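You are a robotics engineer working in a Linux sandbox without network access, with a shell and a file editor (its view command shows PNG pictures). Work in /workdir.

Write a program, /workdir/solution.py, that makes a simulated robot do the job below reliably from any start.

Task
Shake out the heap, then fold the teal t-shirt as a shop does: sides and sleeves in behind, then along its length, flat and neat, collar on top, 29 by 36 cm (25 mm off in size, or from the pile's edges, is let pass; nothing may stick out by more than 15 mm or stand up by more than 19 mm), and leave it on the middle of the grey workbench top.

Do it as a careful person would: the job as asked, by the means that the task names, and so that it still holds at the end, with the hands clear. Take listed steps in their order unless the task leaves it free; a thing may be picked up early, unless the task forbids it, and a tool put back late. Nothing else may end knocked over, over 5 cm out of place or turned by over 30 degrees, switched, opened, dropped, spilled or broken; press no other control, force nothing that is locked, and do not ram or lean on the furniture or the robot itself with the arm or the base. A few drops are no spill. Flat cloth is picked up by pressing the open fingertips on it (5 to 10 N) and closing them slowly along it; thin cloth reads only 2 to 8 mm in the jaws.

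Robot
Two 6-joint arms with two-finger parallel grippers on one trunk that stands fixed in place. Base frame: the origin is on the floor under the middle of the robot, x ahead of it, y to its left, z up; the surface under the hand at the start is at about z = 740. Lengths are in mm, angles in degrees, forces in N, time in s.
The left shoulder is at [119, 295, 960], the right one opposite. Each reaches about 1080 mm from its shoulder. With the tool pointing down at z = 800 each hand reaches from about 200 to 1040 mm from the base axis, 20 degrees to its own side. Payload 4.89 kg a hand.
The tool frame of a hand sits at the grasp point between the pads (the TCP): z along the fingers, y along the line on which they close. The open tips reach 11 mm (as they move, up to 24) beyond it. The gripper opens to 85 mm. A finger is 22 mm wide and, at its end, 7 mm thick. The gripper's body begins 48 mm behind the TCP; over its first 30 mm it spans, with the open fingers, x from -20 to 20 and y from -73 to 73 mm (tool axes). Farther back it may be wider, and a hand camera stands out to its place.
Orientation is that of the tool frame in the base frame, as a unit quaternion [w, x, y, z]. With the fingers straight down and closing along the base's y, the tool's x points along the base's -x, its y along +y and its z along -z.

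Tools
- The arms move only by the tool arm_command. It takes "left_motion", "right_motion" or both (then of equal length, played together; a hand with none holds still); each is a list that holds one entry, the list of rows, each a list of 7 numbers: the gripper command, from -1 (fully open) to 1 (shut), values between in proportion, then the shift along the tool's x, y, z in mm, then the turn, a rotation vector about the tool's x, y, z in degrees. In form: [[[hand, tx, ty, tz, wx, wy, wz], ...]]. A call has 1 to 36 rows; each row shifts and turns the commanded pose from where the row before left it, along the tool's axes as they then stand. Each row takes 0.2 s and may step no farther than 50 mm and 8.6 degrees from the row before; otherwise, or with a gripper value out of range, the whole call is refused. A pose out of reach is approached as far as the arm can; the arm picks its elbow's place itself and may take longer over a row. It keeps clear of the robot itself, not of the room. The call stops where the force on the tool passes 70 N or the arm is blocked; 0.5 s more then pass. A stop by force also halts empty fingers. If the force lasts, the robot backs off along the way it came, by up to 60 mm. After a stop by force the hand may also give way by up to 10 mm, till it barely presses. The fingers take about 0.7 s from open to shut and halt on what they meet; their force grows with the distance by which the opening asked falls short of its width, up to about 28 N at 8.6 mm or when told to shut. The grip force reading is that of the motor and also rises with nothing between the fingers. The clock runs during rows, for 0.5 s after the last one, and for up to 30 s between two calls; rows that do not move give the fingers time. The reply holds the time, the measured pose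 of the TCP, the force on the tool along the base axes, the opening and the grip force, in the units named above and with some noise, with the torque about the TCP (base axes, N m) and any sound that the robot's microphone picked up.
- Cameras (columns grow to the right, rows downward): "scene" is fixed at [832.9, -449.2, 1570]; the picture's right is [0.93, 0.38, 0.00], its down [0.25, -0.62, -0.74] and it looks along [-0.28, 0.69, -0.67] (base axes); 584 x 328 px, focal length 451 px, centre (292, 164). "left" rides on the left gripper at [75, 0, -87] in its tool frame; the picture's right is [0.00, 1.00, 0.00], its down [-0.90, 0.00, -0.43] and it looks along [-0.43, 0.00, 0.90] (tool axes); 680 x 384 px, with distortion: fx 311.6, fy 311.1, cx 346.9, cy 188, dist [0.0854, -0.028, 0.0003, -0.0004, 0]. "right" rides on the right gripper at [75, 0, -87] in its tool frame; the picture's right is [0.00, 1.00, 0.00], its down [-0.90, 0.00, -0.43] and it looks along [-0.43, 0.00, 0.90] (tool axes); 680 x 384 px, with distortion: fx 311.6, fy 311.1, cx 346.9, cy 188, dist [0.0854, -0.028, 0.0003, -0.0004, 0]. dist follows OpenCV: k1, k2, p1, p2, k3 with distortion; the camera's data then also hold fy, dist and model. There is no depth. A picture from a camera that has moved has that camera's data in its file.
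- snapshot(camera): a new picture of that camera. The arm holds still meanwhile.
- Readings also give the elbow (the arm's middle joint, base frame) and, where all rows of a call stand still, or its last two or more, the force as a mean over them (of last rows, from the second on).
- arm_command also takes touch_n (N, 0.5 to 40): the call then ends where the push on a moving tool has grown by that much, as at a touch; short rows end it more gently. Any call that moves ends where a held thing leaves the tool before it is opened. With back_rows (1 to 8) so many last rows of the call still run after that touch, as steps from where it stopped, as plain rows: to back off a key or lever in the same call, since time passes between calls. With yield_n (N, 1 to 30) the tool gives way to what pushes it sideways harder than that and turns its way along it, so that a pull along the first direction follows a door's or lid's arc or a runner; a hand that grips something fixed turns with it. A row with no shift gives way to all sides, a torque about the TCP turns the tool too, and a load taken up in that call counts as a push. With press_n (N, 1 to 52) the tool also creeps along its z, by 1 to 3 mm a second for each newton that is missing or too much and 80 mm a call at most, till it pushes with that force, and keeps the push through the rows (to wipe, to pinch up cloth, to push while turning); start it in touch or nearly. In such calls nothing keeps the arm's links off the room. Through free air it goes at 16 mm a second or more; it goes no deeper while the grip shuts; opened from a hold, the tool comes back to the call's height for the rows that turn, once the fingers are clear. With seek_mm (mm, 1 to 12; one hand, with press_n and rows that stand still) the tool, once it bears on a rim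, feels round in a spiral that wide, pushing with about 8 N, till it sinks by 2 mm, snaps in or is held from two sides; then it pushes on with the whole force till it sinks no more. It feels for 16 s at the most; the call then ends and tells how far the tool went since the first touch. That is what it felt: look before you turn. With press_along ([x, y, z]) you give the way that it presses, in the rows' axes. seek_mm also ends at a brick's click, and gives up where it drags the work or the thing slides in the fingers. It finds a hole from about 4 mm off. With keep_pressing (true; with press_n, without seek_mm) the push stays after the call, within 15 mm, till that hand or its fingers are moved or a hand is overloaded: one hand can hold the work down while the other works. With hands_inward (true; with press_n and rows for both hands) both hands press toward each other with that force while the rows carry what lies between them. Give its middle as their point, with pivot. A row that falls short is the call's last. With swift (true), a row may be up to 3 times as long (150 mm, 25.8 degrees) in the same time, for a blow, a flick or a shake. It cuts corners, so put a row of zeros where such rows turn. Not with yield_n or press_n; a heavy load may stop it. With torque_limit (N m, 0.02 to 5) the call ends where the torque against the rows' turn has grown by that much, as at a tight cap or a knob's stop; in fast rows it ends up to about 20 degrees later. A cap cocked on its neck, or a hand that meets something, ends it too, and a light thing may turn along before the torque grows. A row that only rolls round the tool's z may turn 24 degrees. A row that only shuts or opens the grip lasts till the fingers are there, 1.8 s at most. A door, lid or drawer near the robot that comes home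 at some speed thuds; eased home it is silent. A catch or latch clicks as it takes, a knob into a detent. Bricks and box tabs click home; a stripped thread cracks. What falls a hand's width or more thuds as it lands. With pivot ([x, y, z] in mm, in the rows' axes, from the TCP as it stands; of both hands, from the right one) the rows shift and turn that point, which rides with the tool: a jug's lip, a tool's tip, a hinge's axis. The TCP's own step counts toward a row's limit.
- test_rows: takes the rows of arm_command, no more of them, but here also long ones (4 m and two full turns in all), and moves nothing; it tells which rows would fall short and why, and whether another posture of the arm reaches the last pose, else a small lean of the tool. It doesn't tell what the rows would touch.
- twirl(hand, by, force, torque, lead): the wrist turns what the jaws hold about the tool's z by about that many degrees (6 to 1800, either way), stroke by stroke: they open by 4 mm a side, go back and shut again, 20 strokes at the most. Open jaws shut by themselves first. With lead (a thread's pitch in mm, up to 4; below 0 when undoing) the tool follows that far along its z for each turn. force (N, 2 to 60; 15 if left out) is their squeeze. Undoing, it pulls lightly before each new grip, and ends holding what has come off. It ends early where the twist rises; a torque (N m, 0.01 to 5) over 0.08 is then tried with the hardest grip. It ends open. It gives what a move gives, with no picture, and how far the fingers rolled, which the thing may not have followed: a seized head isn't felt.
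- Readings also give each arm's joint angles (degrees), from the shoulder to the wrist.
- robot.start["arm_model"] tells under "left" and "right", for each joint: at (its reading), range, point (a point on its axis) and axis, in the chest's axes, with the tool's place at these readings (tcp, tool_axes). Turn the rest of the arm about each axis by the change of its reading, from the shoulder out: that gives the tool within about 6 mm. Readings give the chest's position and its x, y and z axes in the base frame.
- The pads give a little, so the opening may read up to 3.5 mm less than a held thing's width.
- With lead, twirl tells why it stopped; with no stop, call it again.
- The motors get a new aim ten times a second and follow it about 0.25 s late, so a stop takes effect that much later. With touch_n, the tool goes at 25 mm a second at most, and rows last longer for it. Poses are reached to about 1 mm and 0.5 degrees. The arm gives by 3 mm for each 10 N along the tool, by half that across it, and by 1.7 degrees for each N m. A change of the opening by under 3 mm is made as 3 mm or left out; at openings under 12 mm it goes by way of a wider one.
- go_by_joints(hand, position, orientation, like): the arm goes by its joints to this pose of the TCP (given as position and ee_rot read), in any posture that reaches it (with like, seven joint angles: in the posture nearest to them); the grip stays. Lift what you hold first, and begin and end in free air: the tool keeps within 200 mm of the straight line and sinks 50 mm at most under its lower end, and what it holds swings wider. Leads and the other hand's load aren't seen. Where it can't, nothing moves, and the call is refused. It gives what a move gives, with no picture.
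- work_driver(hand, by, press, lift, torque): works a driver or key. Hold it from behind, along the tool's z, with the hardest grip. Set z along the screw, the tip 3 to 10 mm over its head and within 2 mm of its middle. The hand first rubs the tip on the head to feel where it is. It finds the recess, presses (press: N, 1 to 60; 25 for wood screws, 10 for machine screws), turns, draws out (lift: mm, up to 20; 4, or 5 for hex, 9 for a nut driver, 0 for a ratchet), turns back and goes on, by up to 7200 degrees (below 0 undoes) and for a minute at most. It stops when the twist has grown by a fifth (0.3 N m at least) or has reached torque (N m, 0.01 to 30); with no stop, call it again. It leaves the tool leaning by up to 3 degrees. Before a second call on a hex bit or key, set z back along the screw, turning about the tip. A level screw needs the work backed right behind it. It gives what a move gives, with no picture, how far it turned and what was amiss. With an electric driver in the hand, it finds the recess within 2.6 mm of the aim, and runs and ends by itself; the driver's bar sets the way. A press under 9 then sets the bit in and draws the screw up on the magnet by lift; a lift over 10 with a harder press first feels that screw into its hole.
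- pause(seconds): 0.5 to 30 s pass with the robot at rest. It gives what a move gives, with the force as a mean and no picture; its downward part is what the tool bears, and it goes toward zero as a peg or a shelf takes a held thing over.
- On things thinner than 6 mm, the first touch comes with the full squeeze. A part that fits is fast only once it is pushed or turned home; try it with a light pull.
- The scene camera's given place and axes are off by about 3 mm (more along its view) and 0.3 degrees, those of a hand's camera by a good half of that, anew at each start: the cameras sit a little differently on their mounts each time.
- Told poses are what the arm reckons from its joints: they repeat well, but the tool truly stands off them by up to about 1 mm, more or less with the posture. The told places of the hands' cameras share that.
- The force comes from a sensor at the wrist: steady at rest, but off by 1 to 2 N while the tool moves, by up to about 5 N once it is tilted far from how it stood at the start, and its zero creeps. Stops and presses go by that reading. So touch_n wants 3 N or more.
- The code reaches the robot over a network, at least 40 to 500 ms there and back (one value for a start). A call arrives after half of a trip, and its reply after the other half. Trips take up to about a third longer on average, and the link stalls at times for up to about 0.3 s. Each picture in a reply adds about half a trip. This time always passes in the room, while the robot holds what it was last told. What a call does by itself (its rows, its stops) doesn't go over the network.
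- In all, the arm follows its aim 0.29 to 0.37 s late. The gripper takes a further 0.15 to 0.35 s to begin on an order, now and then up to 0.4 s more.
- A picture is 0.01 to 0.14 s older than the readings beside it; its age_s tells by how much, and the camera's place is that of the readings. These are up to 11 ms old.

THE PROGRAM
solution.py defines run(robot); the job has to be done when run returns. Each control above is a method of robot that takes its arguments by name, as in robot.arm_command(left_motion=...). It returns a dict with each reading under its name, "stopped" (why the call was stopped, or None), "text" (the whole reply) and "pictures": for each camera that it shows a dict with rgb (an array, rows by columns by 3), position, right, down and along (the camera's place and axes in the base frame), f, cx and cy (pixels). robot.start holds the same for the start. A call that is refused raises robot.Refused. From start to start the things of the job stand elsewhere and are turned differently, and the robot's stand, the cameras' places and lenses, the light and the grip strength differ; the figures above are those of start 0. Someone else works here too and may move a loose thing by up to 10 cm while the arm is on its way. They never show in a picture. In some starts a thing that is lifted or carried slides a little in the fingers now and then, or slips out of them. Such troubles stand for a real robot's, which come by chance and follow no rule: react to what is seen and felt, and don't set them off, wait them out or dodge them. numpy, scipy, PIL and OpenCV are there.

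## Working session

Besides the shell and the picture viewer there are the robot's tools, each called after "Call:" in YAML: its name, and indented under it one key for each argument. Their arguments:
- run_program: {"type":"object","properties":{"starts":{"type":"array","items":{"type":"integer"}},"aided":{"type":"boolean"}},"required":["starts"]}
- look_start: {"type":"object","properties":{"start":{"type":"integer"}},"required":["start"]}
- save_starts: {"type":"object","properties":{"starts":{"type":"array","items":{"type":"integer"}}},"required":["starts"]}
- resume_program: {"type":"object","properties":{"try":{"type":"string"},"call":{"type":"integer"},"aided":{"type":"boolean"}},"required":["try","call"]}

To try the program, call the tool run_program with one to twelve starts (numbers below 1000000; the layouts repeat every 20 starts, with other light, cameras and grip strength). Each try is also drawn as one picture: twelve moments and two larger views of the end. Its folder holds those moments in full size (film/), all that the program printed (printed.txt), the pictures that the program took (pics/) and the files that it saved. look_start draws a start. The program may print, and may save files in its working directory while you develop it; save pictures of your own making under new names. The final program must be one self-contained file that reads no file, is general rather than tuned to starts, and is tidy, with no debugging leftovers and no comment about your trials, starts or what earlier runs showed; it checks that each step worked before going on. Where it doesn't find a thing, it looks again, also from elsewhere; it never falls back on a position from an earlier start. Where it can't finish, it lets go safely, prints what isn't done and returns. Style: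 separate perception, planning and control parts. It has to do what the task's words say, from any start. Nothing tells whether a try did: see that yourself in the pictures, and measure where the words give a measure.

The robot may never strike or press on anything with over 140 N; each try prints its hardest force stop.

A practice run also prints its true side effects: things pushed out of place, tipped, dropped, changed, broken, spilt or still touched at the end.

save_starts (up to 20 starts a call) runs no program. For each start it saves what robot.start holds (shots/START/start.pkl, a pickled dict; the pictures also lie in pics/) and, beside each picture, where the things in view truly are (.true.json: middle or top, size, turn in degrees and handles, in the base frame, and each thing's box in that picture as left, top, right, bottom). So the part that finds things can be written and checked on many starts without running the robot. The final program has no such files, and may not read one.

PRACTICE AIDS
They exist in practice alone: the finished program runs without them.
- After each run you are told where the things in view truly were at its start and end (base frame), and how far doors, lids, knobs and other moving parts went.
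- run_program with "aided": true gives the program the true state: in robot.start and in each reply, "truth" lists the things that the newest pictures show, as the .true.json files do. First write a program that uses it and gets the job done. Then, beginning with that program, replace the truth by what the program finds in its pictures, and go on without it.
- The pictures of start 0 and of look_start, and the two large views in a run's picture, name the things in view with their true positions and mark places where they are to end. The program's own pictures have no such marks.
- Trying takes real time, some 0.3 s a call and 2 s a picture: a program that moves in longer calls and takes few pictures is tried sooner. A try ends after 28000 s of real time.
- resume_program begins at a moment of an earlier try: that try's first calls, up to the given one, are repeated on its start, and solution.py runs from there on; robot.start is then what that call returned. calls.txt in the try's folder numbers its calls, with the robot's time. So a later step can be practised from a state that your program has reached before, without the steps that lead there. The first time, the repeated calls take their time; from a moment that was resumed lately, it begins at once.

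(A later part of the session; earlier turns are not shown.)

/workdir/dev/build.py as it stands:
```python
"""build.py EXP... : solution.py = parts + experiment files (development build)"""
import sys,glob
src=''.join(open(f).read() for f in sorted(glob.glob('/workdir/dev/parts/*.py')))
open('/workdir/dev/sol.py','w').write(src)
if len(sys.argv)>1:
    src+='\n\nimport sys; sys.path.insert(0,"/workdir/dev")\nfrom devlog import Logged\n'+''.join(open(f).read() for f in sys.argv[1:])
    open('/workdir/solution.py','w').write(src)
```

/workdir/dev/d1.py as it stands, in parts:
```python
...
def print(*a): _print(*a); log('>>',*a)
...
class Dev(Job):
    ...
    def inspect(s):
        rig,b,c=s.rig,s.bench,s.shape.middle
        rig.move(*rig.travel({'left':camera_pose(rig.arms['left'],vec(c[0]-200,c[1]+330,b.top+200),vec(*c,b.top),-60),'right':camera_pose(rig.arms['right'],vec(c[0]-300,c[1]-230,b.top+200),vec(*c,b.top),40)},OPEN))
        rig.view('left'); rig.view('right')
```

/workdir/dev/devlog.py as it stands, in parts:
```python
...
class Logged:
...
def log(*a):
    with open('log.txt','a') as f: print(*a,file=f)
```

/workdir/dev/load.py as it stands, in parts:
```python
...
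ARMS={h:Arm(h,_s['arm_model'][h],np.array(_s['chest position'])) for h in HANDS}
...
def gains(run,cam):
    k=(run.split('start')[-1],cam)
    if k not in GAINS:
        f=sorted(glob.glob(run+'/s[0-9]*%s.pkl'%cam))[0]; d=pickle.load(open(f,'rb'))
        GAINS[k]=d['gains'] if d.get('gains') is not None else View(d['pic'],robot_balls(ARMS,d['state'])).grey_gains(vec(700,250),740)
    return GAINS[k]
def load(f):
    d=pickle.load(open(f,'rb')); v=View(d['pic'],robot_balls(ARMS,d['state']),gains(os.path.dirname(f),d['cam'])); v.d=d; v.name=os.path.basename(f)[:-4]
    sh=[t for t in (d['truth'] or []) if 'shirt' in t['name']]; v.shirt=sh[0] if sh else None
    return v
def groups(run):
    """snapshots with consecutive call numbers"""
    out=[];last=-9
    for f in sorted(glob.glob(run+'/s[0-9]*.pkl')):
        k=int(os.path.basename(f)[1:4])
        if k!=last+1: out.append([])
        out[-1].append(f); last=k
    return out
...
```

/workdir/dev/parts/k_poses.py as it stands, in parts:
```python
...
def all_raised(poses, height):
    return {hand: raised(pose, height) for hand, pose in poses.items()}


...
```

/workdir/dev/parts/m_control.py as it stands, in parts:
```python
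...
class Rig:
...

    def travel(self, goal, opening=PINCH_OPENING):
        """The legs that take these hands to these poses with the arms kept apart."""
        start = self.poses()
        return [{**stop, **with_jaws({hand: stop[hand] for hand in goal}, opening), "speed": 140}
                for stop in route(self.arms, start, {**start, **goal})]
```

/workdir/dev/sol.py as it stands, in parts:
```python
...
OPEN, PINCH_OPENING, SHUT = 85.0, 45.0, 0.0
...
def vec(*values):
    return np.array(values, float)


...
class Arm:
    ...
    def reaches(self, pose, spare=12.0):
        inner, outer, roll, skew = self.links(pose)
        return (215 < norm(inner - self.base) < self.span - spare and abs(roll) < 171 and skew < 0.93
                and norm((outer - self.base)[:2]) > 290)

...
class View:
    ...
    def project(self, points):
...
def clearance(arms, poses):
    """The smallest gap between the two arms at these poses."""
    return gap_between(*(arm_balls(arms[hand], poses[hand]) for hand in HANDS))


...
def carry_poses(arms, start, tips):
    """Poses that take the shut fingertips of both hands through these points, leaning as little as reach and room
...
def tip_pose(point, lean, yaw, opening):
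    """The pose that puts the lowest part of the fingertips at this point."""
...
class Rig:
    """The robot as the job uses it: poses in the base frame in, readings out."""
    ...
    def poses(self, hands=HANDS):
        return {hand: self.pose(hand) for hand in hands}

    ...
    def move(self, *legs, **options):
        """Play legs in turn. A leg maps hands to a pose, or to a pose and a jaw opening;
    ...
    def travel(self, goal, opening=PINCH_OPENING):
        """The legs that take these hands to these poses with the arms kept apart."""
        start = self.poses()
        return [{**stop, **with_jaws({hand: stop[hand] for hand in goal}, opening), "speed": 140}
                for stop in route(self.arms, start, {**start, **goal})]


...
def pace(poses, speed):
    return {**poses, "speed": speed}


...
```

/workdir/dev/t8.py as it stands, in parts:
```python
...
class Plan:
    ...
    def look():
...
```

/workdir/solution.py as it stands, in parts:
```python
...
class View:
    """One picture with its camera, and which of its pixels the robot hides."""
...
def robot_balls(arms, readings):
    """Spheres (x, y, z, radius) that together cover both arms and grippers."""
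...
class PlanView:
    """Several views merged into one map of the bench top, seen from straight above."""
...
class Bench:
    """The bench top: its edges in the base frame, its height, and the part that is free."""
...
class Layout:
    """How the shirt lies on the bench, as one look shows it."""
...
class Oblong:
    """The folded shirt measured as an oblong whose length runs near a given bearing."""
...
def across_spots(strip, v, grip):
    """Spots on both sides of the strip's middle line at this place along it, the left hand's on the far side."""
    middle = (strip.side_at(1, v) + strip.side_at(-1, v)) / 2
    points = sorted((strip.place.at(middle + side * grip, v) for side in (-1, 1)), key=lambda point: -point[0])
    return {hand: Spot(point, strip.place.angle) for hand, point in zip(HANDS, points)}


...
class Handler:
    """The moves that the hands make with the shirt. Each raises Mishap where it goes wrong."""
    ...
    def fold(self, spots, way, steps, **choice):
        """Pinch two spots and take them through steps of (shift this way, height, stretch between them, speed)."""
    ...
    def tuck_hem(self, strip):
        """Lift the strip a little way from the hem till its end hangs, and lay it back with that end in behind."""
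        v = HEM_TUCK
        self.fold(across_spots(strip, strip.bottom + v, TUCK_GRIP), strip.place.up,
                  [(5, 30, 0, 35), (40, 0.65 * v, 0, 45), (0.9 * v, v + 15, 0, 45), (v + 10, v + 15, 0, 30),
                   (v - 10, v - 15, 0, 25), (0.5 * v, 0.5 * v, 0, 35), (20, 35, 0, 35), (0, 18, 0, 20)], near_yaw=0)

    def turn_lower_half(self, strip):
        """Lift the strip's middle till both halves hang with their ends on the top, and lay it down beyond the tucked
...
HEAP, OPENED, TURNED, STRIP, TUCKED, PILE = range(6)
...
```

```bash
cd /workdir; ls runs; grep -h "snap" runs/007*/log.txt | tail -8 | cut -c1-220; cat dev/hmap.py; cat dev/planshow.py; grep -h SHAPE runs/020*/log.txt | cut -c1-260
```

```text
002_start6
003_start6
004_start1
004_start2
004_start6
005_start0
005_start1
005_start12
005_start13
005_start14
005_start15
005_start2
005_start3
005_start4
005_start5
005_start7
005_start8
006_start0
006_start1
006_start2
006_start3
006_start4
006_start5
007_start0
007_start1
007_start2
007_start3
007_start4
007_start5
008_start0
009_start1
010_start0
010_start1
010_start2
011_start13
011_start14
011_start16
011_start18
011_start20
011_start7
012_start16
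013_start16
014_start16
015_start16
016_start16
017_start16
018_start16
019_start0
019_start1
019_start14
019_start2
019_start3
019_start4
020_start10
020_start12
020_start5
020_start6
020_start7
020_start9
  #21 snap right oc [[856, 40, 747], [837, 518, 750], [451, 572, 764], [423, -71, 743]] neck [450, 282, 741] open 0.65 top 789
  #22 snap scene oc [[856, 40, 747], [837, 518, 750], [451, 572, 764], [423, -71, 743]] neck [450, 282, 741] open 0.65 top 789
  #31 snap left oc [[592, 519, 742], [993, 445, 749], [989, 20, 741], [381, 145, 749]] neck [678, -86, 742] open 0.80 top 786
  #32 snap right oc [[592, 519, 742], [993, 445, 749], [989, 20, 741], [381, 145, 749]] neck [678, -86, 742] open 0.80 top 786
  #33 snap scene oc [[592, 519, 742], [993, 445, 749], [989, 20, 741], [381, 145, 749]] neck [678, -86, 742] open 0.80 top 786
  #42 snap left oc [[337, 596, 14], [142, 518, 2], [413, 360, 1], [454, 464, 1]] neck [394, 420, 3] open 0.19 top 110
  #43 snap right oc [[337, 596, 14], [142, 518, 2], [413, 360, 1], [454, 464, 1]] neck [394, 420, 3] open 0.19 top 110
  #44 snap scene oc [[337, 596, 14], [142, 518, 2], [413, 360, 1], [454, 464, 1]] neck [394, 420, 3] open 0.19 top 110
"""hmap.py out files... (groups separated by ,) : plane sweep height map of the pile"""
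from load import *
def heights(vs,c,half=230,cell=1.5,zs=np.arange(738,800,1.5),win=13):
    ax=np.arange(half,-half,-cell); G=np.stack(np.meshgrid(c[0]+ax,c[1]+ax,indexing='ij'),-1)
    gray=[np.log(v.rgb.mean(-1)+5) for v in vs]; cost=[]; col=[]
    for z in zs:
        P=np.dstack([G,np.full(G.shape[:2],z)]); F=[];W=[]
        for v,g in zip(vs,gray):
            px=v.project(P); f=cv2.remap(g,px,None,cv2.INTER_CUBIC); f=cv2.GaussianBlur(f,(0,0),1.0)-cv2.GaussianBlur(f,(0,0),6)
            F.append(f/np.sqrt(cv2.GaussianBlur(f*f,(0,0),win/2)+2e-5)); W.append(cv2.remap(v.free.astype(np.float32),px,None,cv2.INTER_LINEAR))
        s=sum(F[i]*F[j]*W[i]*W[j] for i in range(len(F)) for j in range(i)); n=sum(W[i]*W[j] for i in range(len(F)) for j in range(i))
        cost.append(cv2.GaussianBlur(s,(0,0),win/2)/(cv2.GaussianBlur(n,(0,0),win/2)+0.1))
    cost=ndimage.gaussian_filter1d(np.array(cost),1,axis=0); H=zs[cost.argmax(0)]
    P=np.dstack([G,ndimage.median_filter(H,9)]); px=vs[0].project(P)
    return G,H,cost.max(0),cv2.remap(vs[0].rgb,px,None,cv2.INTER_LINEAR),cv2.remap(vs[0].tealness().astype(np.float32),px,None,cv2.INTER_LINEAR)>0.5
if __name__=='__main__':
    ims=[]
    for g in ' '.join(sys.argv[2:]).split(','):
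        vs=[load(f) for f in g.split()]; sh=vs[0].shirt; G,H,q,rgb,m=heights(vs,sh['centre'])
        im=cv2.applyColorMap(np.clip((H-740)*255/50,0,255).astype(np.uint8),cv2.COLORMAP_JET); im[~m]=0; im[q<0.25]//=3
        print(sh['top_z'],np.percentile(H[m&(q>0.25)]-740,[5,25,50,75,95,99]))
        ims+=[np.clip(rgb[...,::-1]*1.4,0,255).astype(np.uint8),im]
    mont(ims[::2]+ims[1::2],len(ims)//2,sys.argv[1],1.5)
"""planshow.py out cols scale run:group ... : plan views (cropped round the cloth) with truth marks"""
from load import *
ims=[];labs=[]
for a in sys.argv[4:]:
    run,g=a.split(':'); base=run; run='/workdir/runs/'+run; G=[x for x in groups(run) if len(x)>=3]; vs=[]
    for f in G[int(g)]:
        d=pickle.load(open(f,'rb')); v=View(d['pic'],robot_balls(ARMS,d['state'])); v.rgb*=np.float32(v.grey_gains(vec(700,250),740)); vs.append(v)
    sh=[t for t in (d['truth'] or []) if 'shirt' in t['name']]
    pl=PlanView(vs,758); im=picture(pl); m=pl.cloth(); truth_marks(im,sh[0] if sh else None)
    c=to_cell(GRID[m].mean(0)).astype(int); r=int(max(110,np.abs(to_cell(GRID[m])-c).max()+10))
    g=im.astype(np.float32); g=np.clip((g-40)*1.7,0,255).astype(np.uint8)
    ims.append(np.pad(g,((r,r),(r,r),(0,0)))[c[1]:c[1]+2*r,c[0]:c[0]+2*r]); labs.append(a)
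mont(ims,int(sys.argv[2]),sys.argv[1],float(sys.argv[3]),labs)
SHAPE stage 3 widths [274, 274, 270, 270, 272] len 678 out 8 angle 90 mid [738. 384.] | true sides [653. 270. 663. 270.] top 762 hem from top [[-45.0, -683.0], [54.0, -660.0]] z [742. 742. 741. 745.]
SHAPE stage 4 widths [290, 272, 268, 272, 272] len 530 out 30 angle 90 mid [740. 434.] | true sides [500. 264. 491. 270.] top 786 hem from top [[-56.0, -409.0], [153.0, -410.0]] z [742. 750. 741. 745.]
SHAPE stage 5 widths [288, 302, 318, 345, 358] len 354 out 29 angle 93 mid [741. 136.] | true sides [297. 274. 298. 357.] top 791 hem from top [[-49.0, -55.0], [154.0, -80.0]] z [748. 762. 746. 746.]
SHAPE stage 3 widths [270, 271, 268, 266, 270] len 674 out 5 angle 90 mid [764. 362.] | true sides [644. 258. 656. 257.] top 770 hem from top [[-80.0, -677.0], [66.0, -656.0]] z [742. 747. 741. 745.]
SHAPE stage 4 widths [288, 268, 270, 272, 276] len 524 out 20 angle 92 mid [764. 415.] | true sides [486. 251. 497. 262.] top 792 hem from top [[-134.0, -411.0], [108.0, -447.0]] z [742. 744. 741. 745.]
SHAPE stage 5 widths [287, 302, 320, 326, 318] len 349 out 10 angle 96 mid [774. 124.] | true sides [311. 258. 298. 301.] top 790 hem from top [[-127.0, -74.0], [119.0, -125.0]] z [742. 768. 752. 766.]
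SHAPE stage 3 widths [274, 262, 264, 260, 268] len 686 out 8 angle 90 mid [596. 472.] | true sides [654. 272. 656. 271.] top 766 hem from top [[-58.0, -691.0], [43.0, -683.0]] z [742. 742. 744. 745.]
SHAPE stage 3 widths [274, 264, 264, 260, 266] len 686 out 6 angle 90 mid [596. 472.] | true sides [654. 272. 656. 271.] top 766 hem from top [[-58.0, -692.0], [43.0, -683.0]] z [742. 742. 744. 745.]
SHAPE stage 3 widths [274, 262, 264, 260, 266] len 686 out 6 angle 90 mid [596. 472.] | true sides [654. 272. 656. 271.] top 766 hem from top [[-58.0, -692.0], [43.0, -683.0]] z [742. 742. 744. 745.]
SHAPE stage 3 widths [276, 264, 262, 260, 268] len 686 out 9 angle 90 mid [597. 472.] | true sides [654. 272. 656. 271.] top 766 hem from top [[-59.0, -692.0], [42.0, -683.0]] z [742. 742. 744. 745.]
SHAPE stage 3 widths [274, 264, 264, 260, 266] len 686 out 9 angle 90 mid [596. 472.] | true sides [654. 272. 656. 271.] top 766 hem from top [[-58.0, -692.0], [43.0, -683.0]] z [742. 742. 744. 745.]
SHAPE stage 3 widths [274, 264, 262, 260, 266] len 686 out 7 angle 90 mid [597. 472.] | true sides [654. 272. 656. 271.] top 766 hem from top [[-59.0, -692.0], [42.0, -683.0]] z [742. 742. 744. 745.]
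SHAPE stage 3 widths [270, 266, 260, 268, 266] len 680 out 5 angle 90 mid [600. 394.] | true sides [658. 271. 654. 267.] top 764 hem from top [[-66.0, -678.0], [59.0, -681.0]] z [742. 745. 745. 741.]
SHAPE stage 4 widths [266, 262, 264, 270, 268] len 537 out 4 angle 90 mid [602. 443.] | true sides [495. 256. 491. 266.] top 788 hem from top [[-68.0, -410.0], [58.0, -404.0]] z [743. 741. 745. 741.]
SHAPE stage 5 widths [278, 286, 298, 306, 312] len 352 out 8 angle 91 mid [595. 136.] | true sides [296. 259. 314. 311.] top 782 hem from top [[-81.0, -46.0], [79.0, -30.0]] z [747. 741. 750. 746.]
SHAPE stage 3 widths [270, 272, 274, 260, 270] len 674 out 5 angle 92 mid [669. 415.] | true sides [653. 265. 650. 255.] top 768 hem from top [[-71.0, -677.0], [41.0, -662.0]] z [742. 741. 741. 744.]
SHAPE stage 4 widths [270, 272, 270, 260, 270] len 532 out 14 angle 91 mid [669. 466.] | true sides [501. 259. 487. 253.] top 788 hem from top [[-81.0, -404.0], [50.0, -416.0]] z [742. 741. 741. 745.]
SHAPE stage 5 widths [260, 272, 288, 304, 310] len 352 out 15 angle 93 mid [662. 169.] | true sides [300. 241. 308. 292.] top 792 hem from top [[-60.0, -83.0], [60.0, -86.0]] z [762. 742. 767. 760.]
```

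```bash
cd /workdir/dev; cat > x2.py <<'EOF'
def next_case():
    lines=open('/workdir/dev/queue.txt').read().strip().split('\n')
    open('/workdir/dev/queue.txt','w').write('\n'.join(lines[1:])+'\n')
    return eval('dict(%s)'%lines[0])
def saved_views(run,names,arms,gains):
    out=[]
    for n in names:
        d=pickle.load(open('/workdir/runs/%s/%s.pkl'%(run,n),'rb')); out.append(View(d['pic'],robot_balls(arms,d['state']),gains[d['cam']]))
    return out
def restore(s,run):
    *e,things,s.rig.gains=pickle.load(open('/workdir/runs/%s/bench.pkl'%run,'rb')); s.bench=Bench(*e); s.bench.things=things; s.handler=Handler(s.rig,s.bench)
def single(s,strip,C):
    v=strip.top-C.get('top',346); H=C.get('H',350); e=C.get('e',0); g=C.get('go',0); up,dn=C.get('up',45),C.get('down',45); back=C.get('back',370)
    steps=[(0,35,0,35),(0.2*g,110,e,up),(0.7*g,0.75*H,e,up),(g,H,e,up),(g+50,H-25,e,dn),(g+200,170,e,dn),(g+back-50,60,e*0.5,dn),(g+back-15,30,0,35),(g+back,24,C.get('e_end',0),20)]
    s.handler.fold(across_spots(strip,v,C.get('g',85)),-strip.place.up,steps,near_yaw=0,most_skew=60)
def run(robot):
    C=next_case(); globals().update({k:v for k,v in C.items() if k.isupper() and len(k)>1}); log(C)
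    s=Dev(Logged(robot)); restore(s,'020_start6'); s.stage=STRIP
    if not C.get('regrip'): s.rig.grip=lambda hand: 99
    strip=Oblong(Layout(PlanView(saved_views('020_start6',['s071_left','s072_right','s073_scene'],s.rig.arms,s.rig.gains),750),s.bench).mask,90)
    if C['mode']=='T12':
        s.handler.tuck_hem(strip); s.stage=TUCKED; s.look(); s.handler.turn_lower_half(s.shape)
    else: globals()[C['mode']](s,strip,C)
    s.stage=PILE; s.look()
    print(C,s.line); open('/workdir/dev/results.txt','a').write('%s %s %s\n'%(os.getcwd().split('/')[-1],C,s.line))
    if C.get('inspect'): s.inspect()
EOF
cat > queue.txt <<'EOF'
mode='single',g=85,e=-10
mode='single',g=70,e=-10
mode='single',g=95,e=-30
EOF
sed -i 's/def travel(self, goal, opening=PINCH_OPENING):/def travel(self, goal, opening=PINCH_OPENING):/' parts/m_control.py
python build.py d1.py x2.py; python -c "import ast;ast.parse(open('/workdir/solution.py').read())"; sed -n 70,76p ../runs/020_start6/calls.txt; cat t8.py; cat fake.py
```

```text
70 171.6 s arm_command
71 171.7 s snapshot
72 171.8 s snapshot
73 171.9 s snapshot
74 178.1 s arm_command
75 181.7 s arm_command
76 186.4 s arm_command
"""dry run with synthetic plan views: t8.py START:mode (a = first side laid away)"""
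import os,sys,glob,pickle,numpy as np; sys.path.insert(0,'/workdir/dev'); sys.path.insert(0,'/workdir')
from fake import Fake
import solution as S
os.makedirs('/tmp/fk',exist_ok=True); os.chdir('/tmp/fk')
class Plan:
    def __init__(s,mask,face): s.mask=mask; s.seen=np.ones_like(mask); s.face=face
    def cloth(s): return s.mask
def shirt(p,lo=-999,hi=999,top=999,bot=-999,face=0):
    half=S.HALF_OUTLINE; full=np.vstack([half,half[::-1]*(-1,1)])
    m=S.filled(np.array([p.at(*q) for q in full])); o=p.own(S.GRID)
    pr=S.GRID[(abs(o[...,0])<60)&(abs(o[...,1]-470)<20)] if face else np.zeros((0,2))
    return m&(o[...,0]>lo)&(o[...,0]<hi)&(o[...,1]<top)&(o[...,1]>bot),pr
real=S.find_print
S.find_print=lambda plan,m: plan.face if hasattr(plan,'face') else real(plan,m)
for a in sys.argv[1:]:
    k,mode=a.split(':'); k=int(k)
    open('log.txt','w'); print('== start',a)
    f=Fake(k,lambda cam: pickle.load(open(sorted(glob.glob('/workdir/runs/*_start%d/s*%s.pkl'%(k,cam)))[0],'rb'))['pic'])
    j=S.Dev(S.Logged(f)); seq=[]
    def look():
        b=j.bench; y0=b.free_from()
        if not seq:
            x,y=S.strip_place(j.rig.arms,b); away='a' in mode
            if not away: x=max(b.near+75,475)+122
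            P=S.Placement((x,y),90); tri=S.filled(np.array([(b.near+40,y0+80),(b.near+40,y0+830),(b.near+500,y0+330)]))
            full=shirt(S.Placement((b.near+270,y0+40),104),-190 if away else -999,999,face=1)
            seq.extend([(tri,np.zeros((0,2))),full,shirt(P,*((-999,139) if away else (-139,999)),face=1),shirt(P,-139,139,face=1),shirt(P,-139,139,bot=140,face=1),shirt(P,-145,145,bot=330,face=1)])
            if 'm' in mode: seq.insert(1,shirt(S.Placement((b.near+300,y0+700),-90)))
            j.i=0
        m=S.vec(b.near+230,(y0+b.left)/2)
        j.look_from({'left':m+S.vec(0,180),'right':m-S.vec(0,230)},110)
        l=S.Layout(Plan(*seq[min(j.i,len(seq)-1)]),b); j.i+=1; S.describe(l); return l
    j.look=look
    j.handler=None
    S.Handler.trailing_tip=lambda s:S.Spot(S.vec(max(s.bench.near+170,500),s.bench.free_from()+200),0)
    print(j.run())
    if 's' in mode:
        for hands in(['left'],['right'],S.HANDS):
            j.rig.move(*j.rig.travel(j.handler.abreast({'left':700,'right':100},{'left':90,'right':90})(460,600,20)))
            j.rig.move({h:[*j.rig.pose(h),0] for h in hands}); j.handler.set_down()
    if 'v' in mode: print(''.join(l[:200].rstrip()+'\n' for l in open('log.txt') if not l.startswith('  #')))
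    print('time',f.r['time'])
"""A kinematic stand-in for the robot: catches crashes and bad rows before a real run."""
import pickle,numpy as np,sys,os,glob
from scipy.spatial.transform import Rotation as Rot
sys.path.insert(0,'/workdir/dev')
import sol
class Fake:
    class Refused(Exception): pass
    def __init__(s,k,pics):
        s.start=pickle.load(open('/workdir/shots/%d/start.pkl'%k,'rb')); s.r={k:v for k,v in s.start.items() if k!='pictures'}
        s.arms={h:sol.Arm(h,s.start['arm_model'][h],np.array(s.start['chest position'])) for h in sol.HANDS}
        s.pics=pics; s.at={}; s.yaw={h:0 for h in sol.HANDS}
    def arm_command(s,**kw):
        r=dict(s.r); n=0; T={}
        for h in sol.HANDS:
            if h+'_motion' not in kw: continue
            rows=kw[h+'_motion'][0][:4 if 'touch_n' in kw else 99]; n=len(rows); assert 1<=n<=36
            p=np.array(r[h+'_position']); q=r[h+'_ee_rot']; R=Rot.from_quat([*q[1:],q[0]]); f=3 if kw.get('swift') else 1
            for i,row in enumerate(rows):
                assert np.linalg.norm(row[1:4])<=50*f and np.linalg.norm(row[4:])<=8.6*f and abs(row[0])<=1,(h,i,row)
                p=p+R.apply(row[1:4]); R=R*Rot.from_rotvec(row[4:],degrees=True)
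                l,y=sol.lean_and_yaw(R.as_matrix()); s.yaw[h]+=sol.wrap(y-s.yaw[h]); pose=sol.vec(*p,*l,s.yaw[h])
                T.setdefault(h,[]).append(pose)
                if not s.arms[h].reaches(pose,-3): print('UNREACHABLE',h,i,pose.round().tolist(),np.round(np.linalg.norm(s.arms[h].links(pose)[0]-s.arms[h].base)),np.round(s.arms[h].links(pose)[2:],2))
            q=R.as_quat(); r[h+'_position']=p.tolist(); r[h+'_ee_rot']=[q[3],*q[:3]]; r[h+'_width']=max(4,(1-row[0])*42.5); r[h+'_grasp_force']=30 if row[0]>0.95 else 0
            j=list(r[h+'_joint angles']); j[6]=s.arms[h].side*s.arms[h].links(pose)[2]; r[h+'_joint angles']=j
            r[h+'_wrist_force']=[0,0,7 if 'press_n' in kw else 0]
        for h in T: s.at[h]=T[h][-1]
        if len(s.at)==2:
            g=[sol.clearance(s.arms,{h:T[h][i] if h in T else s.at[h] for h in sol.HANDS}) for i in range(n)]
            if min(g)<15: print('ARMS CLOSE',np.round(g).astype(int).tolist(),{h:T[h][int(np.argmin(g))].round().tolist() for h in T})
        r['time']+=n*0.2+0.8; r['stopped']='touch' if 'touch_n' in kw else None; r['text']=''; s.r=r; return r
    def pause(s,seconds): return s.r
    def snapshot(s,camera): return {'pictures':{camera:s.pics(camera)}}
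```

Call:
resume_program:
  try: "020_start6"
  call: 73
  aided: true

```text
start 6: the program ran to its end; ended at 198 s after 10 calls; force stops 0; side effects: none; picture: runs/021_start6/film.png
truly, at the start (base frame, mm): teal t-shirt middle [639.0, 335.0, 781.0], its own corners (two of the hem, then the upper outer ends) [[544.0, 322.0, 749.0], [647.0, 357.0, 741.0], [553.0, 228.0, 748.0], [564.0, 399.0, 741.0]], the middle of its top edge [745.0, 301.0, 744.0], 12% lying open; washing basket middle [839.0, -122.0, 775.0], turned -157.0 degrees
truly, at the end (base frame, mm): middle of the grey workbench top top [655.0, 310.0, 740.0], turned -90.0 degrees; teal t-shirt middle [578.0, 243.0, 755.0], its own corners (two of the hem, then the upper outer ends) [[465.0, 376.0, 742.0], [668.0, 409.0, 743.0], [618.0, 319.0, 748.0], [512.0, 358.0, 749.0]], the middle of its top edge [579.0, 402.0, 742.0], 29% lying open
{'mode': 'single', 'g': 85, 'e': -10} stage 5 widths [268, 296, 316, 320, 322] len 345 out 9 angle 94 mid [578. 249.] | true sides [281. 249. 305. 325.] top 789 hem from top [[-104.0, -38.0], [101.0, -20.0]] z [742. 743. 748. 749.]
```

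```bash
cd /workdir/dev; cut -c1-220 ../runs/021_start6/log.txt; python planshow.py /tmp/a.png 2 2.2 021_start6:0 020_start7:-1
```

```text
{'mode': 'single', 'g': 85, 'e': -10}
pinch {'left': [680.0, 469.0, 762.0, 0.0, 0.0, 0.0], 'right': [498.0, 465.0, 764.0, 34.0, 9.0, 15.0]}
  #1 [   5 +5] t=175.6 (+3.7, 12 rows) {'swift': True} L [680, 469, 767] F[-0.9, 0.3, 4.3] w45.1 g1 R [498, 466, 769] F[-1.9, -0.8, 0.5] w45.1 g0 
  #2 [  13 +8] t=176.7 (+1.1, 2 rows) {'press_n': 7} L [680, 469, 766] F[-1.9, 0.5, 7.8] w45.1 g1 R [499, 467, 768] F[-2.7, -1.6, 2.4] w45.5 g0 
  #3 [  21 +7] t=177.8 (+1.1, 2 rows) {'press_n': 7} L [680, 469, 766] F[-1.2, 0.7, 7.7] w45.1 g1 R [500, 468, 768] F[-3.7, -2.0, 4.9] w45.5 g0 
  #4 [ 153 +132] t=184.5 (+6.7, 6 rows) {'press_n': 7} L [680, 469, 769] F[0.4, -0.6, 5.2] w5.9 g29 R [502, 467, 769] F[-1.9, -2.6, 6.4] w6.3 g7 
  #5 [ 357 +204] t=190.6 (+6.1, 25 rows)  L [683, 98, 786] F[-0.2, 0.9, -0.2] w5.6 g29 R [505, 99, 788] F[-0.7, 0.8, -0.1] w3.1 g38 
  #6 [ 402 +45] t=193.6 (+3.0, 8 rows)  L [683, 99, 906] F[-0.2, 0.2, 0.3] w31.5 g0 R [481, 99, 903] F[-1.2, -0.3, -0.6] w32.5 g0 
  #7 [ 406 +3] t=197.3 (+3.7, 10 rows) {'swift': True} L [514, 672, 1285] F[-1.0, -0.2, 0.0] w44.8 g0 R [514, 254, 1286] F[-1.8, -0.9, -0.8] w45.1 g0 
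  #8 snap left oc [[465, 376, 742], [668, 409, 743], [618, 319, 748], [512, 358, 749]] neck [579, 402, 742] open 0.29 top 789
  #9 snap right oc [[465, 376, 742], [668, 409, 743], [618, 319, 748], [512, 358, 749]] neck [579, 402, 742] open 0.29 top 789
  #10 snap scene oc [[465, 376, 742], [668, 409, 743], [618, 319, 748], [512, 358, 749]] neck [579, 402, 742] open 0.29 top 789
LOOK share 0.28 score 570 rival 564 angle 224 print 3581 hem 0.0/0.0 side 0.0/0.3 cuff 0.0/0.6 shoulder 0.0/0.9 neck 0.0/0.0
SHAPE stage 5 widths [268, 296, 316, 320, 322] len 345 out 9 angle 94 mid [578. 249.] | true sides [281. 249. 305. 325.] top 789 hem from top [[-104.0, -38.0], [101.0, -20.0]] z [742. 743. 748. 749.]
>> {'mode': 'single', 'g': 85, 'e': -10} stage 5 widths [268, 296, 316, 320, 322] len 345 out 9 angle 94 mid [578. 249.] | true sides [281. 249. 305. 325.] top 789 hem from top [[-104.0, -38.0], [101.0, -20.0]] z [742. 7
```

View /tmp/a.png

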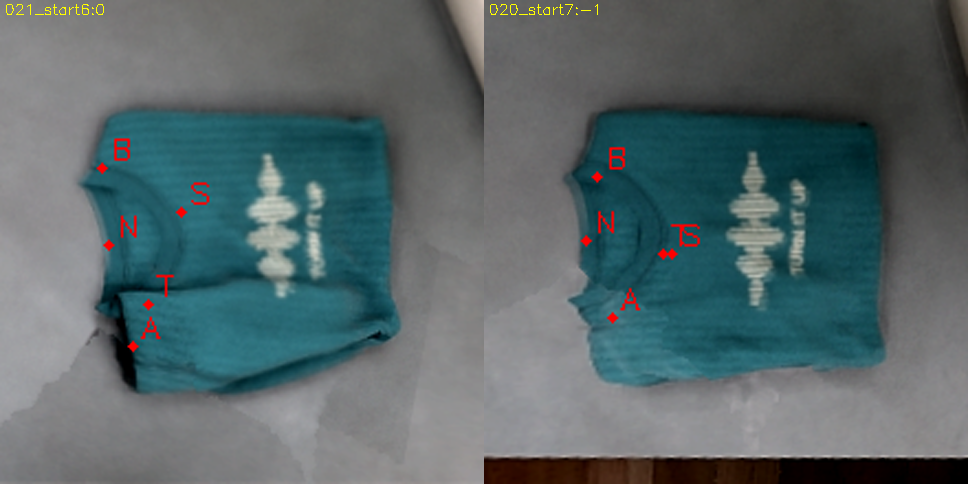

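View /workdir/runs/021_start6/film.png

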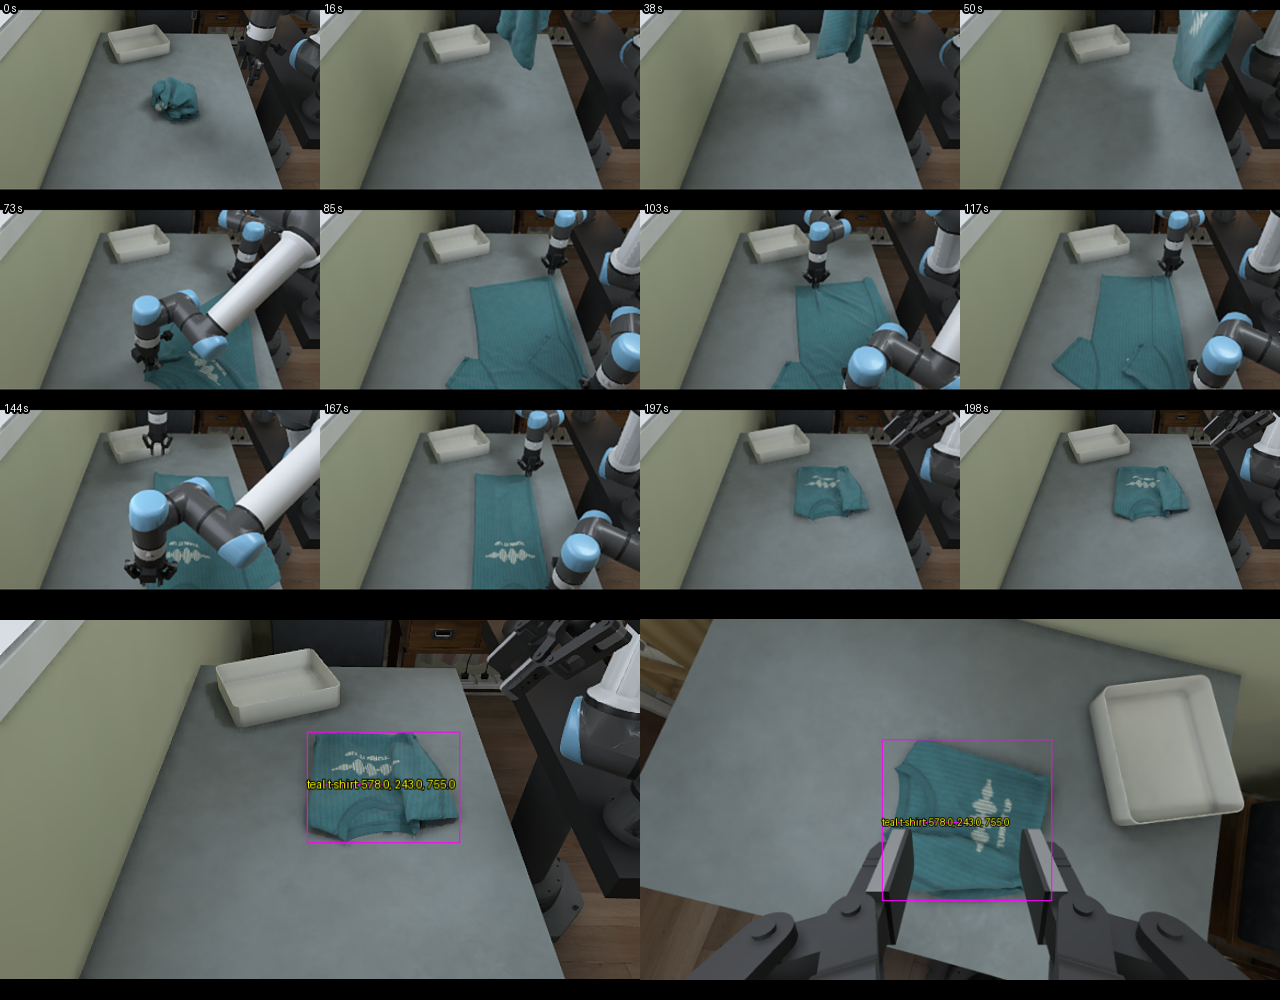

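```bash
cd /workdir/dev; cat > t15.py <<'EOF'
import glob,re,sys,ast,numpy as np
for f in sorted(sum([glob.glob('/workdir/runs/%s/log.txt'%a) for a in sys.argv[1:]],[])):
    L=open(f).read().split('\n'); name=''
    for i,l in enumerate(L):
        if l.startswith('>>'): name=l[3:18]
        if l.startswith('pinch {'): P=ast.literal_eval(l[6:])
        if '6 rows) {\'press_n' in l:
            for h,H in(('L','left'),('R','right')):
                seq=[]
                for m in L[i:i+4]:
                    r=re.search(h+r' \[(.*?)\] F\[(.*?)\] w([\d.]+) g(\d+)',m)
                    if not r or float(r[3])>20: break
                    seq.append('%s/%s(%s)'%(r[3],r[4],re.search(r'(\d+) rows',m)[1]))
                    if m is l: F=r[2]; dt=re.search(r'\(\+([\d.]+),',m)[1]
                if seq and ('Tuck' in name or 'along' in name or name=='' or 'second' in name): print(f.split('/')[-2][:11],name[:12],h,'lean %2.0f'%np.hypot(*P[H][3:5]),'dt',dt,'F',F,' '.join(seq))
EOF
python t15.py '020*' '021*' '01[2-7]*'
```

```text
012_start16  L lean  0 dt 6.7 F -0.2, -0.4, 5.9 7.2/14(6)
012_start16  R lean 35 dt 6.7 F 0.1, 0.4, 6.8 6.5/9(6)
013_start16  L lean  0 dt 6.7 F -0.7, 0.9, 5.1 7.2/11(6)
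013_start16  R lean 28 dt 6.7 F -0.4, -1.4, 5.9 4.2/29(6)
014_start16  L lean  0 dt 6.7 F -0.3, -1.5, 6.2 6.8/10(6)
014_start16  R lean 28 dt 6.7 F -0.9, -0.1, 5.9 4.6/29(6)
015_start16  L lean 10 dt 4.1 F 0.1, 0.7, 4.4 3.4/30(6)
015_start16  R lean 35 dt 4.1 F -0.8, 0.0, 6.7 4.2/30(6)
016_start16  L lean  0 dt 6.8 F 1.1, -1.0, 4.6 4.6/8(6)
017_start16  L lean  0 dt 6.7 F -1.0, 0.0, 6.0 7.2/26(6)
017_start16  R lean 28 dt 6.7 F 0.3, -1.9, 5.4 4.9/8(6)
020_start10 Tucking the  L lean  0 dt 7.0 F -0.5, 0.6, 5.8 6.1/4(6) 3.5/42(6) 3.5/42(18)
020_start10 Tucking the  R lean 10 dt 7.0 F 0.7, -0.3, 5.4 6.4/14(6)
020_start10 Folding alon L lean  0 dt 7.0 F 1.2, -0.1, 5.5 8.3/5(6) 3.8/42(6) 3.8/42(23)
020_start10 Folding alon R lean 28 dt 7.0 F 1.7, 1.7, 7.5 6.4/20(6)
020_start5 Tucking the  L lean  0 dt 6.7 F -0.9, 1.0, 5.8 4.3/31(6)
020_start5 Tucking the  R lean 10 dt 6.7 F 0.9, 0.2, 6.1 5.3/7(6) 4.3/6(6) 4.3/6(18)
020_start5 Folding alon L lean  0 dt 6.7 F 1.2, -0.5, 5.7 4.1/32(6) 3.6/32(24)
020_start5 Folding alon R lean 28 dt 6.7 F 0.7, 0.9, 8.0 6.5/14(6) 5.3/31(24)
020_start7 Tucking the  L lean  0 dt 4.5 F -0.2, 0.6, 5.6 4.8/27(6) 4.8/27(17)
020_start7 Tucking the  R lean 10 dt 4.5 F -0.5, 1.0, 5.1 4.4/27(6) 4.0/27(17)
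020_start7 Folding alon L lean  0 dt 3.9 F 0.6, 0.2, 4.5 6.0/15(6) 5.6/26(23)
020_start7 Folding alon R lean 10 dt 3.9 F -0.8, -1.5, 6.3 4.8/27(6) 4.8/28(23)
020_start9 Tucking the  L lean 10 dt 7.0 F 1.4, -0.2, 5.1 6.4/19(6)
020_start9 Tucking the  R lean 10 dt 7.0 F -1.1, 0.5, 5.6 5.6/6(6) 3.5/38(6) 3.5/38(18)
020_start9 Folding alon L lean  0 dt 4.4 F 0.3, -0.6, 5.5 2.4/38(6) 1.9/38(21)
020_start9 Folding alon R lean 28 dt 4.4 F -0.8, 2.1, 6.4 6.1/24(6) 6.1/23(21)
021_start6  L lean  0 dt 6.7 F 0.4, -0.6, 5.2 5.9/29(6) 5.6/29(25)
021_start6  R lean 35 dt 6.7 F -1.9, -2.6, 6.4 6.3/7(6) 3.1/38(25)
```

```bash
cd /workdir/dev; python - <<'EOF'
s=open('x2.py').read()
s=s.replace("    if not C.get('regrip'):","""    Rig.travel.__defaults__=(PINCH_OPENING,)
    p0=Handler.pinch
    def p1(h,spots,aside=(),**c):
        p0(h,spots,aside,**c); rig=h.rig
        if C.get('wait'): rig.move({**rig.poses(),'rows':C['wait']})
        if C.get('probe'): rig.move(pace(all_raised(rig.poses(),25),12))
    Handler.pinch=p1
    if not C.get('regrip'):""")
open('x2.py','w').write(s)
EOF
cat > queue.txt <<'EOF'
mode='single',g=85,e=-6,PINCH_OPENING=65,wait=3,probe=1
mode='single',g=100,e=-6,PINCH_OPENING=65,wait=3,probe=1
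EOF
python build.py d1.py x2.py
cat > res.sh <<'EOF'
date; cd /workdir; tail -n $1 dev/results.txt; for r in $(ls -d runs/* | tail -$1); do grep -A4 -E "rows. ..press_n" $r/log.txt | grep -v "2 rows" | grep -E " w[0-9]\.| w1.\." | sed 's/F\[[^]]*\]//g' | cut -c1-150; done
cd dev; python planshow.py /tmp/a.png 4 1.8 $(ls ../runs | tail -$1 | sed 's/$/:-1/')
EOF
```

```text
(no output)
```

Call:
resume_program:
  try: "020_start6"
  call: 73
  aided: true

```text
start 6: the program ran to its end; ended at 195 s after 11 calls; force stops 0; side effects: none; picture: runs/022_start6/film.png
truly, at the start (base frame, mm): teal t-shirt middle [639.0, 335.0, 781.0], its own corners (two of the hem, then the upper outer ends) [[544.0, 322.0, 749.0], [647.0, 357.0, 741.0], [553.0, 228.0, 748.0], [564.0, 399.0, 741.0]], the middle of its top edge [745.0, 301.0, 744.0], 12% lying open; washing basket middle [839.0, -122.0, 775.0], turned -157.0 degrees
truly, at the end (base frame, mm): middle of the grey workbench top top [655.0, 310.0, 740.0], turned -90.0 degrees; teal t-shirt middle [580.0, 231.0, 753.0], its own corners (two of the hem, then the upper outer ends) [[459.0, 369.0, 752.0], [660.0, 411.0, 751.0], [585.0, 290.0, 745.0], [577.0, 337.0, 747.0]], the middle of its top edge [574.0, 400.0, 742.0], 29% lying open
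{'mode': 'single', 'g': 85, 'e': -6, 'PINCH_OPENING': 65, 'wait': 3, 'probe': 1} stage 5 widths [274, 290, 304, 319, 328] len 354 out 32 angle 94 mid [578. 244.] | true sides [289. 256. 299. 315.] top 791 hem from top [[-109.0, -44.0], [94.0, -17.0]] z [752. 751. 745. 747.]
```

```bash
sh /workdir/dev/res.sh 1
```

```text
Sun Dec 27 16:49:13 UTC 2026
022_start6 {'mode': 'single', 'g': 85, 'e': -6, 'PINCH_OPENING': 65, 'wait': 3, 'probe': 1} stage 5 widths [274, 290, 304, 319, 328] len 354 out 32 angle 94 mid [578. 244.] | true sides [289. 256. 299. 315.] top 791 hem from top [[-109.0, -44.0], [94.0, -17.0]] z [752. 751. 745. 747.]
  #3 [  35 +24] t=179.8 (+3.2, 6 rows) {'press_n': 7} L [680, 470, 768]  w6.3 g25 R [504, 469, 770]  w6.6 g27 
  #4 [  49 +13] t=181.1 (+1.3, 3 rows)  L [680, 470, 768]  w6.3 g25 R [504, 469, 770]  w6.6 g27 
  #5 [  63 +14] t=182.4 (+1.3, 3 rows)  L [679, 470, 788]  w5.9 g25 R [504, 468, 790]  w6.6 g27 
  #6 [ 124 +61] t=188.6 (+6.2, 25 rows)  L [679, 99, 787]  w5.9 g24 R [506, 93, 792]  w6.6 g26 
```

View /tmp/a.png

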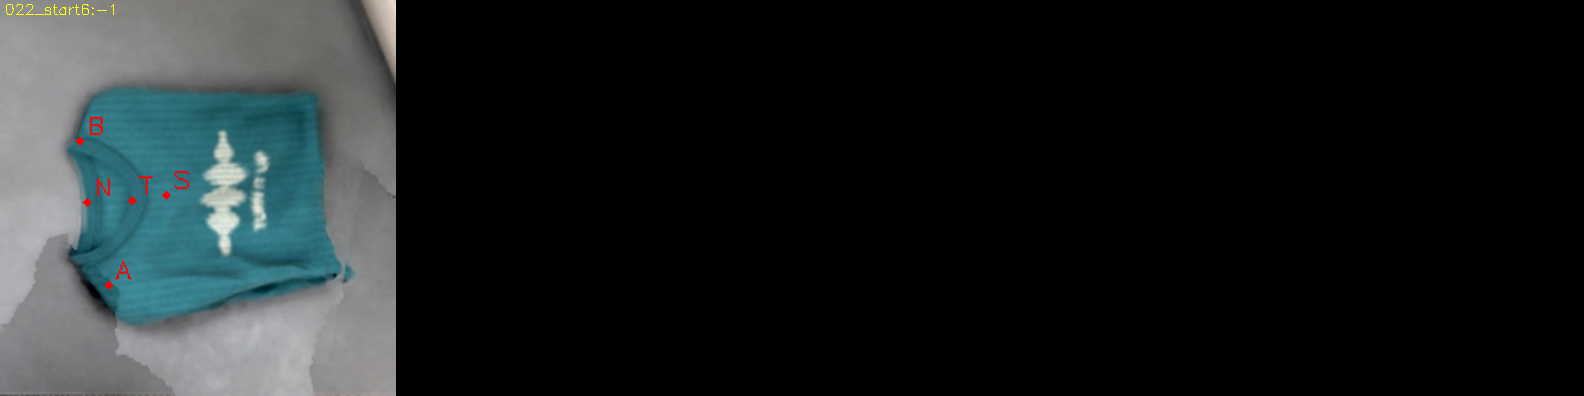

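```bash
cd /workdir/dev; cat > t16.py <<'EOF'
from load import *
import sol as S
S.PINCH_OPENING=65
start={'left':vec(680,470,768,0,0,0),'right':vec(504,469,770,34,9,15)}
for H in(350,):
  steps=[(0,35),(0,110),(0,0.75*H),(0,H),(50,H-25),(200,170),(320,60),(355,30),(370,24)]
  tips=[{'left':vec(680,469-s,740+h),'right':vec(510,467-s,740+h)} for s,h in steps]
  for p in S.carry_poses(ARMS,start,tips): print({h:q.round().tolist() for h,q in p.items()},round(clearance(ARMS,p)))
print('min lean for R, yaw 0 lean along x')
for x in(480,510,560,620,680):
  for y in(250,300,350,400,440,470):
    row=[]
    for h in(0,150,250,350):
        ok=[l for l in range(0,60,3) if ARMS['right'].reaches(tip_pose(vec(x,y,740+h),(l,0),0,0),16)]
        ok2=[l for l in range(0,60,3) if ARMS['right'].reaches(tip_pose(vec(x,y,740+h),(0,l),0,0),16)]
        row.append((ok[0] if ok else None,ok2[0] if ok2 else None))
    print(x,y,row)
EOF
python t16.py; cat load.py
```

```text
{'left': [680.0, 469.0, 799.0, 0.0, 0.0, 0.0], 'right': [502.0, 459.0, 801.0, 21.0, 21.0, 15.0]} 52
{'left': [680.0, 469.0, 874.0, 0.0, 0.0, 0.0], 'right': [502.0, 459.0, 876.0, 21.0, 21.0, 15.0]} 52
{'left': [680.0, 469.0, 1026.0, 0.0, 0.0, 0.0], 'right': [499.0, 456.0, 1027.0, 30.0, 30.0, 15.0]} 36
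{'left': [676.0, 469.0, 1116.0, 10.0, 0.0, 0.0], 'right': [499.0, 456.0, 1114.0, 30.0, 30.0, 15.0]} 48
{'left': [680.0, 419.0, 1089.0, 0.0, 0.0, 0.0], 'right': [502.0, 409.0, 1091.0, 21.0, 21.0, 15.0]} 49
{'left': [680.0, 269.0, 934.0, 0.0, 0.0, 0.0], 'right': [504.0, 261.0, 936.0, 14.0, 14.0, 15.0]} 39
{'left': [680.0, 149.0, 824.0, 0.0, 0.0, 0.0], 'right': [504.0, 141.0, 826.0, 14.0, 14.0, 15.0]} 39
{'left': [680.0, 114.0, 794.0, 0.0, 0.0, 0.0], 'right': [504.0, 106.0, 796.0, 14.0, 14.0, 15.0]} 39
{'left': [680.0, 99.0, 788.0, 0.0, 0.0, 0.0], 'right': [504.0, 91.0, 790.0, 14.0, 14.0, 15.0]} 39
min lean for R, yaw 0 lean along x
480 250 [(0, 0), (0, 0), (0, 0), (0, 0)]
480 300 [(0, 0), (0, 0), (0, 0), (12, 6)]
480 350 [(0, 0), (0, 0), (9, 6), (27, 15)]
480 400 [(6, 3), (18, 9), (30, 15), (48, 24)]
480 440 [(30, 12), (39, 18), (54, 24), (None, 33)]
480 470 [(None, 21), (None, 24), (None, 30), (None, 39)]
510 250 [(0, 0), (0, 0), (0, 0), (0, 0)]
510 300 [(0, 0), (0, 0), (0, 0), (15, 9)]
510 350 [(0, 0), (3, 3), (15, 9), (30, 18)]
510 400 [(15, 9), (24, 12), (36, 18), (51, 27)]
510 440 [(42, 18), (48, 21), (None, 27), (None, 36)]
510 470 [(None, 24), (None, 27), (None, 33), (None, 42)]
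560 250 [(0, 0), (0, 0), (0, 0), (9, 9)]
560 300 [(0, 0), (0, 0), (9, 6), (24, 18)]
560 350 [(6, 3), (12, 9), (24, 15), (39, 24)]
560 400 [(27, 15), (33, 18), (45, 27), (None, 36)]
560 440 [(None, 24), (None, 27), (None, 33), (None, 42)]
560 470 [(None, 33), (None, 36), (None, 42), (None, 51)]
620 250 [(0, 0), (0, 0), (6, 6), (21, 18)]
620 300 [(3, 3), (9, 9), (18, 15), (33, 24)]
620 350 [(18, 12), (24, 18), (36, 24), (48, 33)]
620 400 [(None, 24), (51, 30), (None, 36), (None, 45)]
620 440 [(None, 39), (None, 39), (None, 45), (None, 54)]
620 470 [(None, None), (None, 51), (None, 57), (None, None)]
680 250 [(3, 3), (9, 9), (18, 18), (30, 27)]
680 300 [(15, 12), (21, 18), (30, 27), (42, 36)]
680 350 [(36, 24), (39, 30), (51, 36), (None, 45)]
680 400 [(None, 42), (None, 42), (None, 48), (None, None)]
680 440 [(None, None), (None, None), (None, None), (None, None)]
680 470 [(None, None), (None, None), (None, None), (None, None)]
import sys,pickle,glob,time,os; sys.path.insert(0,'/workdir/dev')
from sol import *; from mont import mont
_s=pickle.load(open('/workdir/shots/0/start.pkl','rb'))
ARMS={h:Arm(h,_s['arm_model'][h],np.array(_s['chest position'])) for h in HANDS}
GAINS={}
def gains(run,cam):
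    k=(run.split('start')[-1],cam)
    if k not in GAINS:
        f=sorted(glob.glob(run+'/s[0-9]*%s.pkl'%cam))[0]; d=pickle.load(open(f,'rb'))
        GAINS[k]=d['gains'] if d.get('gains') is not None else View(d['pic'],robot_balls(ARMS,d['state'])).grey_gains(vec(700,250),740)
    return GAINS[k]
def load(f):
    d=pickle.load(open(f,'rb')); v=View(d['pic'],robot_balls(ARMS,d['state']),gains(os.path.dirname(f),d['cam'])); v.d=d; v.name=os.path.basename(f)[:-4]
    sh=[t for t in (d['truth'] or []) if 'shirt' in t['name']]; v.shirt=sh[0] if sh else None
    return v
def groups(run):
    """snapshots with consecutive call numbers"""
    out=[];last=-9
    for f in sorted(glob.glob(run+'/s[0-9]*.pkl')):
        k=int(os.path.basename(f)[1:4])
        if k!=last+1: out.append([])
        out[-1].append(f); last=k
    return out
def picture(pl): return np.ascontiguousarray(np.clip(pl.merge([v.rgb[...,::-1] for v in pl.views]),0,255).astype(np.uint8))
def poly(im,pts,col,closed=True): cv2.polylines(im,[np.round(to_cell(np.array(pts))*8).astype(np.int32)],closed,col,1,cv2.LINE_AA,3)
def dot(im,p,col,r=3,txt=None):
    c=tuple(np.round(to_cell(np.array(p,float))).astype(int).tolist()); cv2.circle(im,c,r,col,-1)
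    if txt: cv2.putText(im,txt,(c[0]+4,c[1]-4),0,0.45,col,1)
def truth_marks(im,sh):
    if sh:
        for p,t in zip(sh['own_corners']+[sh['neck']],['A','B','S','T','N']): dot(im,p[:2],(0,0,255),2,t)
```

```bash
cd /workdir/dev; cat raw.py; python - <<'EOF'
from load import *
ims=[]
for f in groups('/workdir/runs/022_start6')[-1]:
    v=load(f); p=v.project(np.array([580,240,760.])).astype(int); r=130 if v.on_hand else 90
    im=np.pad(np.clip(v.rgb[...,::-1]*1.5,0,255).astype(np.uint8),((r,r),(r,r),(0,0)))[p[1]:p[1]+2*r,p[0]:p[0]+2*r]; ims.append(cv2.resize(im,(520,520),interpolation=cv2.INTER_CUBIC))
cv2.imwrite('/tmp/a.png',np.hstack(ims))
EOF
```

```text
"""raw.py out cols scale files... : raw snapshot pictures"""
import sys,pickle,os; from mont import mont
fs=sys.argv[4:]
mont([pickle.load(open(f,'rb'))['pic']['rgb'][...,::-1].copy() for f in fs],int(sys.argv[2]),sys.argv[1],float(sys.argv[3]),[f.split('/')[-2].replace('start','')+' '+os.path.basename(f)[:-4] for f in fs])
```

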